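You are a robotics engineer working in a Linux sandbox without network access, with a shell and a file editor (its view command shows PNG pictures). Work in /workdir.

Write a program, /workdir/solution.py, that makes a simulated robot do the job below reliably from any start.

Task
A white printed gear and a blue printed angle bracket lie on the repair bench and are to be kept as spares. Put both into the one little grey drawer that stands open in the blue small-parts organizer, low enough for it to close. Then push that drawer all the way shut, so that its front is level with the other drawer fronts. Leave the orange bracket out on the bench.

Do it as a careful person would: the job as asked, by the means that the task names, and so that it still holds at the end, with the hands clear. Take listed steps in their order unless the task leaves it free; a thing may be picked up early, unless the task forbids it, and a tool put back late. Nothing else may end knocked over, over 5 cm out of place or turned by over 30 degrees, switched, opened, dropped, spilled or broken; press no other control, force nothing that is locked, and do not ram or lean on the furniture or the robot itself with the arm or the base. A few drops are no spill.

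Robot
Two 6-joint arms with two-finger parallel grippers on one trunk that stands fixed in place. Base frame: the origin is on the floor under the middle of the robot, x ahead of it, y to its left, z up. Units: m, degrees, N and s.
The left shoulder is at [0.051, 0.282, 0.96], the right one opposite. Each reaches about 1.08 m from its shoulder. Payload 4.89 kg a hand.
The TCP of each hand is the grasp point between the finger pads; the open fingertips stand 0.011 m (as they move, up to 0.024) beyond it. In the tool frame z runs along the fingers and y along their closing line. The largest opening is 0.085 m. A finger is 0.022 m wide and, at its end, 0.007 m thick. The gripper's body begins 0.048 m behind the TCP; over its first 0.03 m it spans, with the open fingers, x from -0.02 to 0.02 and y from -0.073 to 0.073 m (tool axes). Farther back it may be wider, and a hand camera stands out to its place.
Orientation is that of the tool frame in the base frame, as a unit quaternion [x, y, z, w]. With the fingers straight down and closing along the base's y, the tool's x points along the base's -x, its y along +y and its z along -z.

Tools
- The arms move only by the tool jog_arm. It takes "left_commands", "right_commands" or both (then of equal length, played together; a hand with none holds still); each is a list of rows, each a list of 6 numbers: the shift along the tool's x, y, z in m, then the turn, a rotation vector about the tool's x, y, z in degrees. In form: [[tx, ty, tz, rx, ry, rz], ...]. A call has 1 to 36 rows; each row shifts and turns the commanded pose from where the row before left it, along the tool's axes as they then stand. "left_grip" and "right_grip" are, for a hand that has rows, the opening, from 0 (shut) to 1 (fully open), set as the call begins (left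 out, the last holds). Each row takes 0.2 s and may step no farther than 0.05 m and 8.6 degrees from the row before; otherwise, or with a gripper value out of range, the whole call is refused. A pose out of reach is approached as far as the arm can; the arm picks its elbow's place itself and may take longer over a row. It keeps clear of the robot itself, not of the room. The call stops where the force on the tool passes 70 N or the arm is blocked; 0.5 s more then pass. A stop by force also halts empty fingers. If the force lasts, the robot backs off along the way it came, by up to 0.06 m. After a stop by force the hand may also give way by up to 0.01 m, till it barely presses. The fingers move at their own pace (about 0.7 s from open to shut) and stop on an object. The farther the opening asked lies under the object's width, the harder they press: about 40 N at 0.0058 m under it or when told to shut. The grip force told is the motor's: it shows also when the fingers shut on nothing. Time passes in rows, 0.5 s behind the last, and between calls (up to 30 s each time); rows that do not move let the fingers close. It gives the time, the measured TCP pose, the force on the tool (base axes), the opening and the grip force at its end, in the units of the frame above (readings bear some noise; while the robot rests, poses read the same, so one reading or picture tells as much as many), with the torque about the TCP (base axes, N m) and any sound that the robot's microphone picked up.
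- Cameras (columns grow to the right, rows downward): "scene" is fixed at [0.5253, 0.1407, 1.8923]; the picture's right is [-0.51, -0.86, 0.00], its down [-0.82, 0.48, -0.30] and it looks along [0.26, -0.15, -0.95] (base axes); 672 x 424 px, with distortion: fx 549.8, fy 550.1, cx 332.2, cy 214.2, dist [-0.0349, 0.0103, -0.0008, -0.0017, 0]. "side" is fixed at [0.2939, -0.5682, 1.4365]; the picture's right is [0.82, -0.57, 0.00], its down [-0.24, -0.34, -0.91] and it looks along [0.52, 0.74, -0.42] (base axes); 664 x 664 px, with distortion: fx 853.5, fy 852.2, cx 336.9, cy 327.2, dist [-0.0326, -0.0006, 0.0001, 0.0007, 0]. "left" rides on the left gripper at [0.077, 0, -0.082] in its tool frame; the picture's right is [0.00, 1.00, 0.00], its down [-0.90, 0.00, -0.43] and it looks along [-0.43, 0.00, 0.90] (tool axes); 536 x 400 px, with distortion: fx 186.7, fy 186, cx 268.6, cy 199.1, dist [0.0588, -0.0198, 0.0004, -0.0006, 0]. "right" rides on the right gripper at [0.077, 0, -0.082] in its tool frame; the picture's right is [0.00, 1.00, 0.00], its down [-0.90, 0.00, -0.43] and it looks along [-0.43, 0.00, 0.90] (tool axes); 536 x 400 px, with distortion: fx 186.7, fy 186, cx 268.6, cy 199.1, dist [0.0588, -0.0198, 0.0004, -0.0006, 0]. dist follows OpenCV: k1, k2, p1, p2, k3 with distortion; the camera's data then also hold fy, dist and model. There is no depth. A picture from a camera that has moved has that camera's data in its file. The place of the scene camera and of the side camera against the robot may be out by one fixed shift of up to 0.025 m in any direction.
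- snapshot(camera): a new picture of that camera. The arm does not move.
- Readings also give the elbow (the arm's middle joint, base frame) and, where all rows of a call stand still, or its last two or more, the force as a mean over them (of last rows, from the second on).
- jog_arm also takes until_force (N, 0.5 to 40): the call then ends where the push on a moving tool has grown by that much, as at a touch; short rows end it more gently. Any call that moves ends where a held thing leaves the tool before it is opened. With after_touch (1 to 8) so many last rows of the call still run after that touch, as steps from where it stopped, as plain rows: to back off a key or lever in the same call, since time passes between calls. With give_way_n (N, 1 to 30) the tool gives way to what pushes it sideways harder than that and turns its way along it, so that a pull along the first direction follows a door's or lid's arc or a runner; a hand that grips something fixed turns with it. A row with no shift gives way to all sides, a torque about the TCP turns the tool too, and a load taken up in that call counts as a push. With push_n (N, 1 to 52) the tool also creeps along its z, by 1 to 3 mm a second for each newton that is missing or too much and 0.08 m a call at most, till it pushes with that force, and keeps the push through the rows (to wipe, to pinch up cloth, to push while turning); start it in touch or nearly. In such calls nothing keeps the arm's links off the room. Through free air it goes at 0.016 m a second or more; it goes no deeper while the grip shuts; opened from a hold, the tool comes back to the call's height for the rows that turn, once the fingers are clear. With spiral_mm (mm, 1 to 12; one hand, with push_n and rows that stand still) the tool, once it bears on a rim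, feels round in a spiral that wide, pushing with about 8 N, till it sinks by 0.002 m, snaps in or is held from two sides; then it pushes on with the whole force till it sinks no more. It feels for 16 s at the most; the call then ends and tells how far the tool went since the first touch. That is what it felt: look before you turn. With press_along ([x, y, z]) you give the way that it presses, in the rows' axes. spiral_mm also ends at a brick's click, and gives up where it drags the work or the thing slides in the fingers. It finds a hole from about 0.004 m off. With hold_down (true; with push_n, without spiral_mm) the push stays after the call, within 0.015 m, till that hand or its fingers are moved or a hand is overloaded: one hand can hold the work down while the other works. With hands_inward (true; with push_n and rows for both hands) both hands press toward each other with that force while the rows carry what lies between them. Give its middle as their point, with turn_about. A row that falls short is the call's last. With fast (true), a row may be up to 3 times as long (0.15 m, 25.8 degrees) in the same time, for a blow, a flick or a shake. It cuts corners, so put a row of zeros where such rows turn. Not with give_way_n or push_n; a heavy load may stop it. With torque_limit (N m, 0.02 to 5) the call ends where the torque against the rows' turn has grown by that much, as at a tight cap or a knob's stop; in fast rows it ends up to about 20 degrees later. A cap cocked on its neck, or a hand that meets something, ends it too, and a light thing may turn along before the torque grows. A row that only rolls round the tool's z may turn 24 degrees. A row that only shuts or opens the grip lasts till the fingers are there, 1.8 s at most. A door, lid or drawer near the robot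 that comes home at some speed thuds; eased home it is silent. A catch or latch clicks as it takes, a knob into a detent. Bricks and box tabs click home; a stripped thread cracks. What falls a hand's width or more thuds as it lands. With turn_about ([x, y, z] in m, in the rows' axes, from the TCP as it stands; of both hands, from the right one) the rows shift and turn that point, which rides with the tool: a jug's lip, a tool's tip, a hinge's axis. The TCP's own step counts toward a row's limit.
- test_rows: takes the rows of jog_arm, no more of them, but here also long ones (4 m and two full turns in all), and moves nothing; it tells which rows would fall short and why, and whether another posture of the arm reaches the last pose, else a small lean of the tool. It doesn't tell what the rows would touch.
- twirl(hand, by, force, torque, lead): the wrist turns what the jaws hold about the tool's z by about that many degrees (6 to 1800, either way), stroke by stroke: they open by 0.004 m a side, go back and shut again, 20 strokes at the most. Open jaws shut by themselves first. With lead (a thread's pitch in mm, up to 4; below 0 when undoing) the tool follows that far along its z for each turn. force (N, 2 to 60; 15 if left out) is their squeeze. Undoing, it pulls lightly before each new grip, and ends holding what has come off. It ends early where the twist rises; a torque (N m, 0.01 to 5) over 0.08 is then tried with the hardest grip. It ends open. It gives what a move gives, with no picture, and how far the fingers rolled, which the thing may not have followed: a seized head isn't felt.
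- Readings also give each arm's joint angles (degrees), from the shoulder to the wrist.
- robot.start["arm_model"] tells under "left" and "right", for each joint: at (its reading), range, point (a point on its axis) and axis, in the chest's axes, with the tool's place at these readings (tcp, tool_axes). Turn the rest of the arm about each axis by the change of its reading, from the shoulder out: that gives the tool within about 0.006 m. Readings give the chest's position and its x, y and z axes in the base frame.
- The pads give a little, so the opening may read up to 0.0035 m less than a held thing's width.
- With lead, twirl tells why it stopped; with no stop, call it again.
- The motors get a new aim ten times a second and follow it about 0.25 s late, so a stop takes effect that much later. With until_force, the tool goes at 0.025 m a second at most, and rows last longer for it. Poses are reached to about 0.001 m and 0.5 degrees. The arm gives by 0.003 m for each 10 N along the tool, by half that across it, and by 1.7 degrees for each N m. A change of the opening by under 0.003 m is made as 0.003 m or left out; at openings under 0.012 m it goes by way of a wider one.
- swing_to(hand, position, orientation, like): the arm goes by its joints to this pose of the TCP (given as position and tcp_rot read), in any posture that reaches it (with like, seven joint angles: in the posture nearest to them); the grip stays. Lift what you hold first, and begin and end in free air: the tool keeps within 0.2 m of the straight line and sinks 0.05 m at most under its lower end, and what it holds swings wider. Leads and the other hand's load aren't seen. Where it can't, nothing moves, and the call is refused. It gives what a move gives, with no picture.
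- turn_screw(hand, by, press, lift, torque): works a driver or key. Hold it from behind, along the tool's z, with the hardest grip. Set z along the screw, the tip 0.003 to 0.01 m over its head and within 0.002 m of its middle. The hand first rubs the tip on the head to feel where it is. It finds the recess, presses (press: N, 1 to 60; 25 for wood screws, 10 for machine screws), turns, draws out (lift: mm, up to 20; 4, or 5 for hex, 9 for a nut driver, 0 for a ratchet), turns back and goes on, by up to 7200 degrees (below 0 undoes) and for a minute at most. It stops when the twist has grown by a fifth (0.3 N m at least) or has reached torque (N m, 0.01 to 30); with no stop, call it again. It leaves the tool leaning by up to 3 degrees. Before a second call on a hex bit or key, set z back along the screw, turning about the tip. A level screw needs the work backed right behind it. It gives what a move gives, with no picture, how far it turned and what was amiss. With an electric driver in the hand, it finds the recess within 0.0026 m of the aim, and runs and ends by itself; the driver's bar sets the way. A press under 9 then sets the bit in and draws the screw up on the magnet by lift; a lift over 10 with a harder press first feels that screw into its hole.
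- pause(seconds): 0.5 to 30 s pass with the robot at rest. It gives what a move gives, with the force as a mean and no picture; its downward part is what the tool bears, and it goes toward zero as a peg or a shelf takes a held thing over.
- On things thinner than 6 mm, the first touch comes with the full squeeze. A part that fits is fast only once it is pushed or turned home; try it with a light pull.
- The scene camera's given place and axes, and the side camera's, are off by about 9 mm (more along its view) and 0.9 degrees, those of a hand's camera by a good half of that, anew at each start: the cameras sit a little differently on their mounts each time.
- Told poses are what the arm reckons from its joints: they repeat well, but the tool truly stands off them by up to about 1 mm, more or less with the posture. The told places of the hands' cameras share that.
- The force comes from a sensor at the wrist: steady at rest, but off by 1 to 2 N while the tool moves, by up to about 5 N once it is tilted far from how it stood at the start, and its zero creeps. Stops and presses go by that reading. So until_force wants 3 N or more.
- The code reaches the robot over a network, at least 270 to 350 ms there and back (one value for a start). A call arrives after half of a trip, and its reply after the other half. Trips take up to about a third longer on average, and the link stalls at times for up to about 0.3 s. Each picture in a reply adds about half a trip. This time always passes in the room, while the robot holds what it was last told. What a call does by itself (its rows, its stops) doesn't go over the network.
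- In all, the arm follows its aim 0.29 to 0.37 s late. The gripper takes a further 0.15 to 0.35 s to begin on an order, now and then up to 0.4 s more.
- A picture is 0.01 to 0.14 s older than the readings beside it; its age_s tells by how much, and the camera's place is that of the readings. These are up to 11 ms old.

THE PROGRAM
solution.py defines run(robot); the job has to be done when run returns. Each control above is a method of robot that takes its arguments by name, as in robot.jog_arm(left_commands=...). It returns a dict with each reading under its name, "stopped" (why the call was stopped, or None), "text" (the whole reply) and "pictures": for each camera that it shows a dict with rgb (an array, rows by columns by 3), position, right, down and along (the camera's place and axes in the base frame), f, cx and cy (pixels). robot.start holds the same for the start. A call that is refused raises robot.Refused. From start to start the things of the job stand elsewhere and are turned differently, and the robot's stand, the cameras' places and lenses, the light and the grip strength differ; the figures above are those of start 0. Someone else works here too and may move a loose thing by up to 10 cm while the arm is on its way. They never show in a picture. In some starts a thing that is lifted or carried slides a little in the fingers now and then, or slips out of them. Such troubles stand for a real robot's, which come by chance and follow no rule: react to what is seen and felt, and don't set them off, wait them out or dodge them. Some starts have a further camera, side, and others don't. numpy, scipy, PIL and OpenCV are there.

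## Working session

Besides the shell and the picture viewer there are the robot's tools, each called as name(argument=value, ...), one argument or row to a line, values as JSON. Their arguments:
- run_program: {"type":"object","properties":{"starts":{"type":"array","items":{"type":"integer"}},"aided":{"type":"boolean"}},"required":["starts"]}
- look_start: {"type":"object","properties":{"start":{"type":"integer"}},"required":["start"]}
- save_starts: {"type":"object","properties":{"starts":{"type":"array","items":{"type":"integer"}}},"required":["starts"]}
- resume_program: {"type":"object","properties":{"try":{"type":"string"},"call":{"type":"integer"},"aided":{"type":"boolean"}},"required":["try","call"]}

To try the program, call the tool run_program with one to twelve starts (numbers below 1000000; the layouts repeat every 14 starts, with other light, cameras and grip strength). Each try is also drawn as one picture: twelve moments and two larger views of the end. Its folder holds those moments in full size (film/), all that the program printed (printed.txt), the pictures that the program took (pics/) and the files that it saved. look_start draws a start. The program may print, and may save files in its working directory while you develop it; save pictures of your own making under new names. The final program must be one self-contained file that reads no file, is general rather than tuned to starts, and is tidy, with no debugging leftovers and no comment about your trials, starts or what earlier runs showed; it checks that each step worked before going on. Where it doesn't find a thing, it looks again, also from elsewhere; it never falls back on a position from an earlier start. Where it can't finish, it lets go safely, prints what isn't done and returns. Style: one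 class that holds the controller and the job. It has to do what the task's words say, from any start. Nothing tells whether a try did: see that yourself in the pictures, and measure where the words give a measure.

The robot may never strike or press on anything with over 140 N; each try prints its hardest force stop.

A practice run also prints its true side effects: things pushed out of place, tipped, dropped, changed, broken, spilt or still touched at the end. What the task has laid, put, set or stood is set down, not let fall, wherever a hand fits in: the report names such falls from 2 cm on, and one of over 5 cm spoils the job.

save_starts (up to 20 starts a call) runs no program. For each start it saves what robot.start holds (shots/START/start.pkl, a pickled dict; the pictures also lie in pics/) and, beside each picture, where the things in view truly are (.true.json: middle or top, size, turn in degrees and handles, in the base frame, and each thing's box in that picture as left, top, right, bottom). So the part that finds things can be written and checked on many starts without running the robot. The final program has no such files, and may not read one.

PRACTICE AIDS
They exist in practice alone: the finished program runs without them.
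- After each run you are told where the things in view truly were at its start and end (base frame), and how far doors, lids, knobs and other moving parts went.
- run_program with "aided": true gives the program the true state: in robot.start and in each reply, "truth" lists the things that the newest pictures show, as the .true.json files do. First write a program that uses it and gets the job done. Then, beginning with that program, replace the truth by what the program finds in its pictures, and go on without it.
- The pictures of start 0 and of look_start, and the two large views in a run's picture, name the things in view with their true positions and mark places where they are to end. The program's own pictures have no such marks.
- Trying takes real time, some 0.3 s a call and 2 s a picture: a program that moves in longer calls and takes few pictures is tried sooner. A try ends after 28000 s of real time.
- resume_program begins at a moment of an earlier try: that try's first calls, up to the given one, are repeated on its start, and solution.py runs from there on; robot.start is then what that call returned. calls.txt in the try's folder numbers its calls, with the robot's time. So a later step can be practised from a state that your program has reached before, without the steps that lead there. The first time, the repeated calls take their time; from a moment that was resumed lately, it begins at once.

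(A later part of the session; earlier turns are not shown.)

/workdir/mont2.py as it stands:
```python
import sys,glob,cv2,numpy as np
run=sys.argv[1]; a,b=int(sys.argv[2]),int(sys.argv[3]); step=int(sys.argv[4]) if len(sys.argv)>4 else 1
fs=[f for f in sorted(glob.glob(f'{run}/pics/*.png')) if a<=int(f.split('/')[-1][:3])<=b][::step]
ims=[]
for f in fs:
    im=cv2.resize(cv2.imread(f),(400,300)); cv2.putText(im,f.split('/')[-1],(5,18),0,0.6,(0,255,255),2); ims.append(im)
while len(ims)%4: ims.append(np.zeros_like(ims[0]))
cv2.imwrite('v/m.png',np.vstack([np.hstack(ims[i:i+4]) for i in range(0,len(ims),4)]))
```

```bash
cd /workdir && wc solution.py && sed -n 1,330p solution.py
```

```text
 1196  7714 65884 solution.py
"""Put the white gear and the blue bracket into the open drawer of the organizer, then shut it.

A hand pose is (x, y, z, yaw, tilt): the TCP, the heading of the fingers and their lean from straight down
toward that heading. The closing line stays level. The drawer is (x, y, z, yaw, out): a frame on the bench under
the middle of its front, with x into the organizer and z up, and how far it stands out.
"""
import functools
import heapq
import itertools
from types import SimpleNamespace

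import cv2
import numpy as np
from scipy import ndimage
from scipy.optimize import least_squares
from scipy.spatial.transform import Rotation

HANDS = ("left", "right")
FULL_OPENING, SHOULDER_RADIUS = 0.085, 0.2

# The bench's height, how high the things on it may stand, and how far its edge lies before the organizer.
BENCH, CLUTTER, BENCH_FRONT = 0.9, 0.085, 0.433

# The tint of the bench mat in white light, as log(green / red) and log(blue / green), and how a cast may shift it.
MAT_TINT, CASTS = np.array([0.29, 0.06]), np.linspace(-0.18, 0.18, 37)

# The drawer, its handle and the case of the organizer.
HALF_WIDTH, WALL, DEPTH, BOTTOM, FLOOR, RIM, OPEN = 0.0655, 0.003, 0.22, 0.0053, 0.008, 0.0655, 0.13
BAR_OUT, BAR_HEIGHT, BAR_HALF, BAR_RADIUS, POST_SIDE, POST_RADIUS = 0.024, 0.027, 0.0335, 0.004, 0.0234, 0.003
ROW, COLUMN, CASE_TOP, CASE_SIDE, CASE_DEPTH = 0.07, 0.136, 0.215, 0.071, 0.2

# The gear and the bracket.
GEAR_RADIUS, GEAR_DISC, HUB_RADIUS, GEAR_HEIGHT, TEETH = 0.0248, 0.008, 0.009, 0.018, 16
LENGTH, WIDTH, HEIGHT, PLATE, UPRIGHT, FILLET = 0.06, 0.04, 0.036, 0.016, 0.008, 0.003

# How far a fit may move the case (x, y, z, yaw), the drawer in it, and a hand camera on its mount (shift, turn).
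CASE_DOUBT, SLIDE_DOUBT = np.array([0.1, 0.1, 0.0002, 10]), 0.02
MOUNT_DOUBT = np.array([0.003, 0.003, 0.006, 0.005, 0.005, 0.005])


def turn(axis, degrees):
    return Rotation.from_euler(axis, degrees, degrees=True).as_matrix()


def wrap(degrees):
    return (degrees + 180.0) % 360.0 - 180.0


def heading(vector):
    return np.degrees(np.arctan2(vector[..., 1], vector[..., 0]))


def apart(a, b):
    """Level distance."""
    return np.linalg.norm(np.asarray(a)[..., :2] - np.asarray(b)[..., :2], axis=-1)


def ramp(values, zero, one):
    return np.clip((values - zero) / (one - zero), 0, 1)


def lack(values, wanted, unit):
    """A cost that grows as the values fall short of what is wanted."""
    return (np.maximum(0, wanted - values) / unit) ** 2


def grid(*axes):
    return np.stack(np.meshgrid(*axes, indexing="ij"), -1).reshape(-1, len(axes)).astype(float)


def ring(radius, z, count):
    angle = np.linspace(0, 2 * np.pi, count, endpoint=False)
    return np.stack([radius * np.cos(angle), radius * np.sin(angle), np.full(count, z)], 1)


def box_skin(low, high, step):
    """Points on the surface of a box."""
    points = grid(*[np.linspace(a, b, max(2, int(np.ceil((b - a) / step)) + 1)) for a, b in zip(low, high)])
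    return points[(np.isclose(points, low) | np.isclose(points, high)).any(1)]


def ranked(costs, examine, limit=1500):
    """Yields (total cost, index, details), cheapest first; examine(index) gives the further cost and the details."""
    ready = []
    for index in np.argsort(costs)[:min(limit, np.isfinite(costs).sum())]:
        while ready and ready[0][0] <= costs[index]:
            yield heapq.heappop(ready)
        extra, details = examine(index)
        if np.isfinite(extra):
            heapq.heappush(ready, (costs[index] + extra, index, details))
    while ready:
        yield heapq.heappop(ready)


def tool_axes(poses):
    """Rotation matrices of hand poses, the tool's axes as columns."""
    yaw, tilt = np.radians(poses[..., 3]), np.radians(poses[..., 4])
    y = np.stack([-np.sin(yaw), np.cos(yaw), 0 * yaw], -1)
    z = np.stack([np.cos(yaw) * np.sin(tilt), np.sin(yaw) * np.sin(tilt), -np.cos(tilt)], -1)
    return np.stack([np.cross(y, z), y, z], -1)


def carried(poses, points):
    """Where points given in the tool frame are at these hand poses."""
    return points @ np.swapaxes(tool_axes(poses), -1, -2) + poses[..., None, :3]


def tip_reach(opening):
    """How far the fingertips stand beyond the TCP."""
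    return np.sqrt(0.0575 ** 2 - (opening / 2 - 0.0055) ** 2) - 0.0335


@functools.lru_cache(None)
def hand_skin(opening):
    """Points on the gripper, its camera and the wrist, in the tool frame."""
    w, tip = opening / 2, tip_reach(opening)
    coupler = np.linspace([w + 0.033, tip - 0.049], [0.062 + 0.09 * w, -0.064 - 0.54 * w], 9)
    finger = np.vstack([
        box_skin((-0.011, w, tip - 0.037), (0.011, w + 0.0075, tip), 0.008),
        box_skin((-0.011, w + 0.013, tip - 0.037), (0.011, w + 0.014, tip - 0.005), 0.008),
        box_skin((-0.0135, w + 0.014, tip - 0.049), (0.0135, w + 0.027, tip - 0.04), 0.009),
        [(x, y, z) for x in (-0.0135, -0.005, 0.005, 0.0135) for y, z in coupler],
        [(x, y, z) for x in (-0.0195, 0.0195) for y, z in np.linspace([w + 0.013, tip - 0.052], [0.02, -0.085], 9)]])
    camera = box_skin((-0.013,) * 3, (0.013,) * 3, 0.013) @ turn("y", -25).T + (0.083, 0, -0.095)
    stalk = np.linspace((0.037, 0, -0.111), (0.072, 0, -0.095), 5)
    body = [ring(0.039, z, 16) for z in np.arange(-0.09, -0.24, -0.018)]
    side_box = box_skin((-0.053, -0.018, -0.123), (-0.038, 0.018, -0.079), 0.012)
    return np.vstack([finger, finger * (1, -1, 1), camera, stalk, side_box, *body])


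def resting(corners, axes, grips):
    """A way to lie, with its grips: (point, closing axis, width, height of the fingertips over the ground, cost)."""
    up = axes[2]
    foot = (corners @ up).min()
    return SimpleNamespace(axes=axes, foot=foot, grips=[
        (point + up * (foot + height - up @ point), np.array(axis), width, cost)
        for point, axis, width, height, cost in grips])


def gear_model():
    """A toothed disc with a hub on top."""
    skin = np.vstack([ring(GEAR_RADIUS, 0, 32), ring(GEAR_RADIUS, GEAR_DISC, 32), ring(HUB_RADIUS, GEAR_HEIGHT, 16)])
    around = ring(1, 0, 24)[:12]
    rests = [resting(skin, np.eye(3), [((0, 0, 0), a, 2 * HUB_RADIUS, GEAR_DISC + 0.0015, 0) for a in around]),
             resting(skin, turn("x", 180), [((0, 0, 0), a, 2 * GEAR_RADIUS - 0.001, 0.009, 0) for a in around])]
    return SimpleNamespace(name="gear", colour="grey", corners=skin, skin=skin, inner=ring(0.017, GEAR_DISC, 24),
                           centre=np.array([0, 0, 0.0055]), rests=rests, tilt_scale=20)


def bracket_model():
    """A plate along x with an upright wall at its +x end."""
    def skin(inset, step):
        plate = np.array([(-LENGTH / 2, -WIDTH / 2, 0), (LENGTH / 2, WIDTH / 2, PLATE)])
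        wall = np.array([(LENGTH / 2 - UPRIGHT, -WIDTH / 2, 0), (LENGTH / 2, WIDTH / 2, HEIGHT)])
        return np.vstack([box_skin(low + inset, high - inset, step) for low, high in (plate, wall)])

    x, y, z = np.eye(3)
    corners, wall_x = skin(0, 1), (LENGTH - UPRIGHT) / 2
    upright = [((wall_x, side, 0), x, UPRIGHT, PLATE + 0.0025, 0) for side in (-0.006, 0, 0.006)]
    on_side = [((wall_x, 0, HEIGHT - 0.005), x, UPRIGHT, 0.02, 0.5), ((-0.005, 0, PLATE / 2), z, PLATE, 0.018, 0)]
    overturned = [((along, 0, PLATE / 2), y, WIDTH, 0.012, 0) for along in (0.005, 0.015)]
    slope = np.degrees(np.arctan2(HEIGHT - PLATE, LENGTH - UPRIGHT))
    rests = [resting(corners, np.eye(3), upright + [((0.018, 0, 0), y, WIDTH, 0.008, 3)]),
             resting(corners, turn("x", 90), on_side),
             resting(corners, turn("x", -90), on_side),
             resting(corners, turn("y", 180 + slope), overturned),
             resting(corners, turn("y", 90), [((0, 0, PLATE / 2), z, PLATE, 0.04, 0)])]
    return SimpleNamespace(name="bracket", colour="blue", corners=corners, skin=skin(0, 0.008), core=skin(FILLET, 1),
                           inner=skin(FILLET, 0.008), centre=np.array([0.0034, 0, 0.0103]), rests=rests, tilt_scale=50)


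GEAR, BRACKET = gear_model(), bracket_model()


def placed(thing, part="skin"):
    """Points of a thing's model where the thing is."""
    return getattr(thing.model, part) @ thing.axes.T + thing.origin


def middle_of(thing):
    return thing.axes @ thing.model.centre + thing.origin


def in_hand(thing, pose):
    """The thing in the tool frame of a hand at this pose."""
    axes = tool_axes(pose)
    return SimpleNamespace(model=thing.model, axes=axes.T @ thing.axes, origin=axes.T @ (thing.origin - pose[:3]))


def settling(model, axes):
    """For a thing let go in these orientations: its lean from the nearest low way to lie, and how far it then sinks."""
    up = axes[..., 2, :]
    low = [rest for rest in model.rests if np.ptp(model.corners @ rest.axes[2]) < RIM - FLOOR - 0.01]
    lean = np.array([np.degrees(np.arccos(np.clip(up @ rest.axes[2], -1, 1))) for rest in low])
    height = np.array([model.centre @ rest.axes[2] - rest.foot for rest in low])
    return lean.min(0), up @ model.centre - (up @ model.corners.T).min(-1) - height[lean.argmin(0)]


def slid(drawer, out):
    """The drawer in the same case, standing out by this much."""
    yaw, shift = np.radians(drawer[3]), drawer[4] - out
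    return np.array([drawer[0] + shift * np.cos(yaw), drawer[1] + shift * np.sin(yaw), drawer[2], drawer[3], out])


def sample(image, pixels):
    """The image's values at these pixel positions, 0 outside it."""
    flat = pixels.reshape(-1, 2)
    padded = np.zeros(((len(flat) // 1024 + 1) * 1024, 2), np.float32)
    padded[:len(flat)] = flat
    values = cv2.remap(image, padded.reshape(-1, 1024, 2), None, cv2.INTER_LINEAR)
    return values.reshape(-1, *image.shape[2:])[:len(flat)].reshape(pixels.shape[:-1] + image.shape[2:])


def wide_parts(mask, width, margin):
    """The parts of a mask that are at least this many pixels wide, grown by a margin."""
    core = cv2.erode(mask.astype(np.uint8), np.ones((width, width), np.uint8))
    return cv2.dilate(core, np.ones((width + 2 * margin,) * 2, np.uint8)).astype(np.float32)


def cast_votes(rgb):
    """For each pair of CASTS, how many lit pixels would be bench mat under that colour cast."""
    tints = np.diff(np.log(cv2.GaussianBlur(np.float32(rgb), (0, 0), 1.5) + 6)[rgb[..., 1] > 60])
    return np.histogram2d(*(tints - MAT_TINT).T, bins=np.r_[CASTS - 0.005, CASTS[-1] + 0.005])[0]


def white_gains(votes):
    """The gains for red, green and blue that take out the likeliest colour cast."""
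    casts = grid(CASTS, CASTS)
    score = (ndimage.gaussian_filter(votes, 1.5).ravel() + 30) * np.exp(-0.5 * (casts ** 2).sum(1) / 0.1 ** 2)
    cyan, deep = casts[score.argmax()]
    return np.exp([cyan, 0, -deep])


def make_view(camera, picture, gains):
    """A picture with its camera's data, soft masks of the colours that matter, and what the gripper leaves clear."""
    rgb = np.float32(picture["rgb"] * gains)
    red, green, blue = np.moveaxis(np.log(cv2.GaussianBlur(rgb, (0, 0), 0.7) + 6), -1, 0)
    cyan, deep, lit = green - red, blue - green, ramp(blue, 3.3, 3.7)
    neutral = ramp(cyan, 0.19, 0.11) * ramp(cyan, -0.3, -0.2)
    blue_in_glare = ramp(deep - 0.6 * cyan, 0.07, 0.13) * ramp(cyan, 0.25, 0.15) * ramp(blue, 4.8, 5.0)
    return SimpleNamespace(
        camera=camera, rgb=rgb, shade=np.log(rgb[..., 0] + 20), position=np.array(picture["position"]),
        axes=np.array([picture["right"], picture["down"], picture["along"]]).T,
        focus=np.array([picture["f"], picture.get("fy", picture["f"])]),
        centre=np.array([picture["cx"], picture["cy"]]), dist=np.array(picture.get("dist", np.zeros(5))),
        clear=1 - wide_parts(rgb.max(2) < 60, 15, 12),
        grey=neutral * ramp(green, 4.0, 4.4), dim_grey=neutral * lit,
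        mat=ramp(cyan, 0.11, 0.19) * ramp(cyan, 0.55, 0.42) * ramp(deep, 0.24, 0.16) * lit,
        case=ramp(cyan, 0.36, 0.48) * ramp(deep, 0.08, 0.15) * ramp(deep, 0.48, 0.38) * lit,
        blue=np.maximum(ramp(deep, 0.26, 0.44), blue_in_glare) * ramp(cyan, -0.2, -0.05) * lit)


# Points round the open drawer, in its frame, with the colour that is to be seen there and a weight.
PATCHES = [("grey", 1.5, grid((0.005, 0.03, 0.055, 0.08), (-0.055, -0.02, 0.02, 0.055), (RIM - 0.008,))),
           ("mat", 0.8, grid((-0.09, -0.05), (-0.06, 0, 0.06), (0.01,))),
           ("mat", 0.8, grid((-0.02, 0.02, 0.06), (-0.115, -0.088, 0.088, 0.115), (0.035,))),
           ("mat", 0.4, grid((0.07,), np.linspace(0.15, 0.45, 6), (0,))),
           ("grey", 0.6, grid((OPEN,), np.linspace(-0.052, 0.46, 12), (0.085, 0.19))),
           ("case", 1.0, grid((OPEN + 0.012, OPEN + 0.05), np.linspace(-0.06, 0.45, 12), (CASE_TOP,))),
           ("case", 0.5, grid((OPEN + 0.03, OPEN + 0.09, OPEN + 0.15), (-0.06, -0.02), (CASE_TOP,))),
           ("case", -0.7, grid((OPEN - 0.016,), np.linspace(-0.06, 0.45, 12), (CASE_TOP,)))]


class SparesJob:
    def __init__(self, robot):
        self.robot = robot
        self.state = robot.start
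        self.fixed_cameras = [camera for camera in ("scene", "side") if camera in robot.start["pictures"]]
        self.mounts = {camera: np.zeros(6) for camera in (*self.fixed_cameras, *HANDS)}
        self.cast_votes = dict.fromkeys(self.mounts, 0)
        self.first_views = {camera: self.view(camera, robot.start["pictures"][camera]) for camera in self.mounts}
        self.arms = {hand: self.measure_arm(hand) for hand in HANDS}
        self.calibrated = set()
        self.hand = None
        self.holding = False
        self.drawer = None
        self.clutter = None
        self.failed_grasps = []
        self.stowed = {}

    # ------------------------------------------------------------------ arm geometry

    def measure_arm(self, hand):
        model = {key: np.array(value) for key, value in self.robot.start["arm_model"][hand].items()}
        point, across = model["point"], model["axis"][1]
        in_plane = point - np.outer(point @ across, across)
        position, axes = self.tcp(hand)
        view = self.first_views[hand]
        return SimpleNamespace(
            base=point[0] + self.robot.start["chest position"], offset=(point[5] - point[0]) @ across,
            upper=np.linalg.norm(in_plane[3] - in_plane[1]), fore=np.linalg.norm(in_plane[4] - in_plane[3]),
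            wrist=abs((point[6] - point[5]) @ model["axis"][5]), tool=(model["tcp"] - point[5]) @ model["tool_axes"][2],
            limits=model["range"], camera_place=axes.T @ (view.position - position), camera_axes=axes.T @ view.axes)

    def strain(self, hand, poses):
        """0 for an easy arm posture, growing toward the joints' ends and the bench's edge, infinite out of reach."""
        arm = self.arms[hand]
        axes = tool_axes(poses)
        wrist = poses[..., :3] - arm.tool * axes[..., 2] - arm.base
        radius = np.maximum(np.hypot(wrist[..., 0], wrist[..., 1]), abs(arm.offset))
        azimuth = np.radians(heading(wrist)) - np.arcsin(arm.offset / radius)
        ahead = np.stack([np.cos(azimuth), np.sin(azimuth), 0 * azimuth], -1)
        across = np.cross((0, 0, 1), ahead)
        shoulder = arm.base + SHOULDER_RADIUS * np.sign(arm.offset) * across
        room = 1 if self.drawer is None else self.drawer[4] - BENCH_FRONT - self.to_drawer(shoulder)[..., 0]
        link = np.cross(axes[..., 2], across)
        link /= np.linalg.norm(link, axis=-1, keepdims=True)
        wrist = wrist - arm.wrist * link
        out = (wrist * ahead).sum(-1)
        cosine = (out ** 2 + wrist[..., 2] ** 2 - arm.upper ** 2 - arm.fore ** 2) / (2 * arm.upper * arm.fore)
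        elbow = np.degrees(np.arccos(np.clip(cosine, -1, 1)))
        roll = np.degrees(np.arccos(np.clip(-(link * axes[..., 0]).sum(-1), -1, 1)))
        possible = ((elbow > 12) & (elbow < arm.limits[3, 1] - 8) & (roll < arm.limits[6, 1] - 10) & (out > 0.08)
                    & (wrist[..., 2] + arm.base[2] > BENCH + 0.12) & (room > 0.011))
        cost = lack(elbow, 30, 12) + lack(140, elbow, 12) + (roll / 150) ** 4 + lack(room, 0.025, 0.008)
        return np.where(possible, cost, np.inf)

    def bearing(self, hand, point):
        """The heading in which the arm stretches to reach this point."""
        arm = self.arms[hand]
        away = np.asarray(point)[:2] - arm.base[:2]
        return heading(away) - np.degrees(np.arcsin(np.clip(arm.offset / np.linalg.norm(away), -1, 1)))

    def unwound(self, hand, pose):
        """The pose with its yaw taken the way round that the wrist can turn."""
        bearing = self.bearing(hand, pose[:3] - self.arms[hand].tool * tool_axes(pose)[:, 2])
        return np.array([*pose[:3], bearing + wrap(pose[3] - bearing), pose[4]])

    def nearest_first(self, point):
        return sorted(HANDS, key=lambda hand: apart(self.arms[hand].base, point))
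```

```bash
cd /workdir && ls runs/023_start1009/pics | grep png | tr '\n' ' '; python mont2.py runs/023_start1009 40 200; echo; grep -n "#\|print(\|open(\|truth" solution.py | cut -c1-160
```

```text
000_left.png 000_right.png 000_scene.png 000_side.png 004_left.png 007_left.png 009_left.png 012_left.png 015_left.png 017_left.png 020_left.png 022_left.png 028_left.png 040_left.png 042_left.png 044_left.png 047_left.png 049_left.png 052_left.png 055_left.png 061_left.png 067_left.png 069_left.png 072_left.png 074_left.png 079_left.png 091_left.png 093_left.png 095_left.png 098_left.png 103_left.png 113_left.png 116_left.png 118_left.png 130_left.png 132_left.png 
21:# The bench's height, how high the things on it may stand, and how far its edge lies before the organizer.
24:# The tint of the bench mat in white light, as log(green / red) and log(blue / green), and how a cast may shift it.
27:# The drawer, its handle and the case of the organizer.
32:# The gear and the bracket.
36:# How far a fit may move the case (x, y, z, yaw), the drawer in it, and a hand camera on its mount (shift, turn).
253:# Points round the open drawer, in its frame, with the colour that is to be seen there and a weight.
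281:    # ------------------------------------------------------------------ arm geometry
332:    # ------------------------------------------------------------------ moving
443:    # ------------------------------------------------------------------ clearance
516:    # ------------------------------------------------------------------ cameras
580:    # ------------------------------------------------------------------ seeing the drawer
746:    # ------------------------------------------------------------------ seeing the things
914:    # ------------------------------------------------------------------ planning
1056:    # ------------------------------------------------------------------ the job
1175:            print(f"Trouble: {trouble}")
1187:            print(f"Not done: the {' and the '.join(missing)} did not get into the drawer, which is left open.")
1189:            print("Not done: the gear and the bracket are in the drawer, but it is not shut.")
1192:            print("Done: the gear and the bracket are in the drawer, and it is shut.")
```

View /workdir/v/m.png

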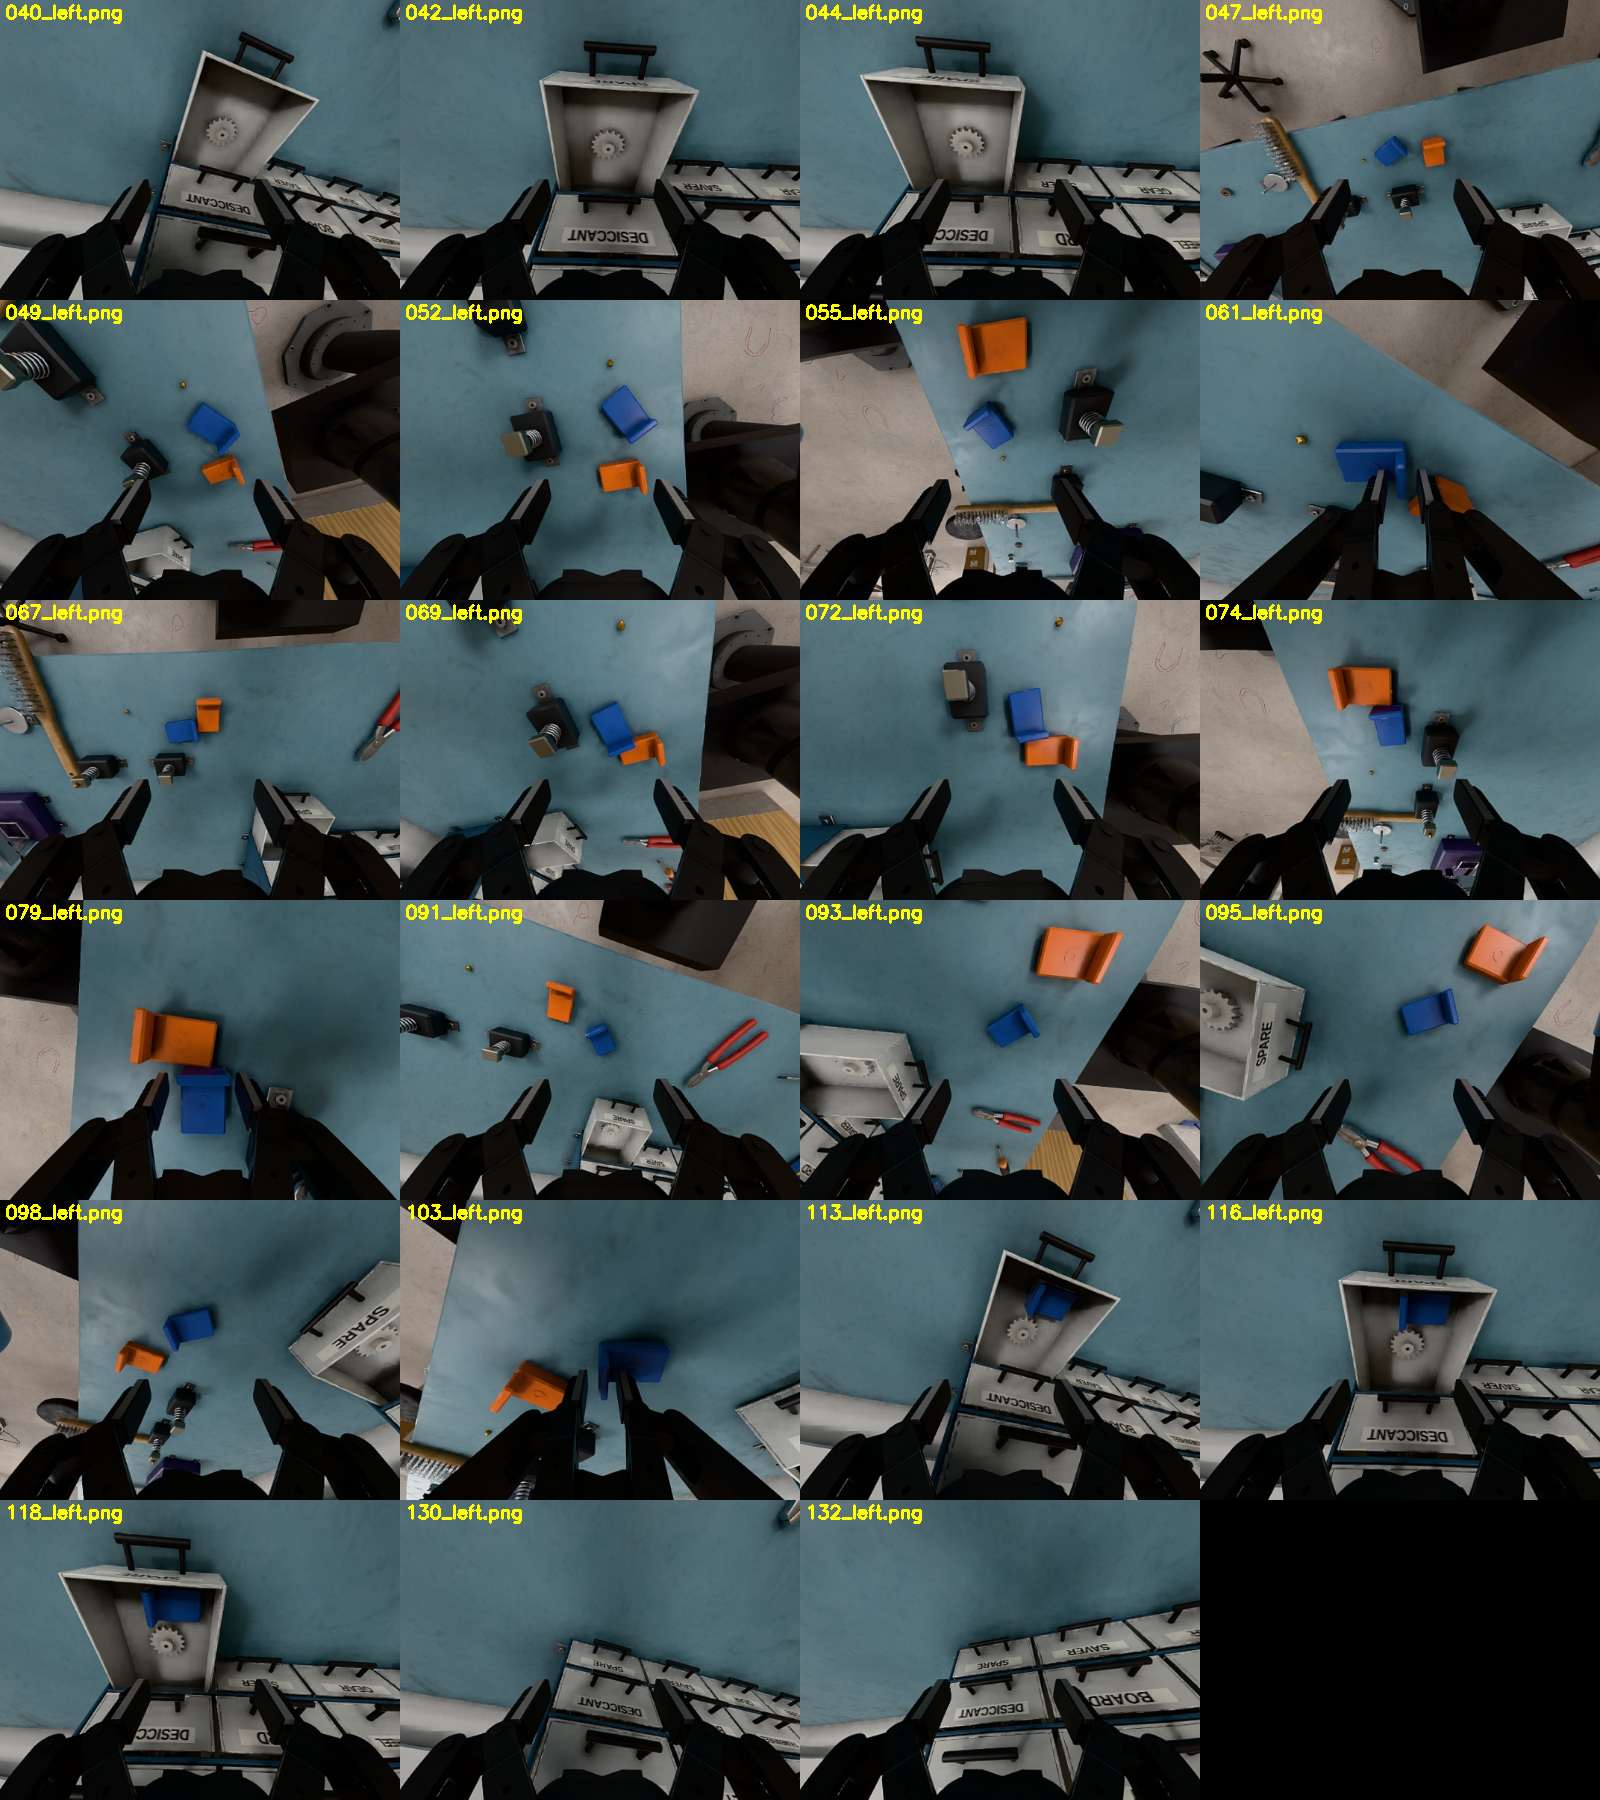

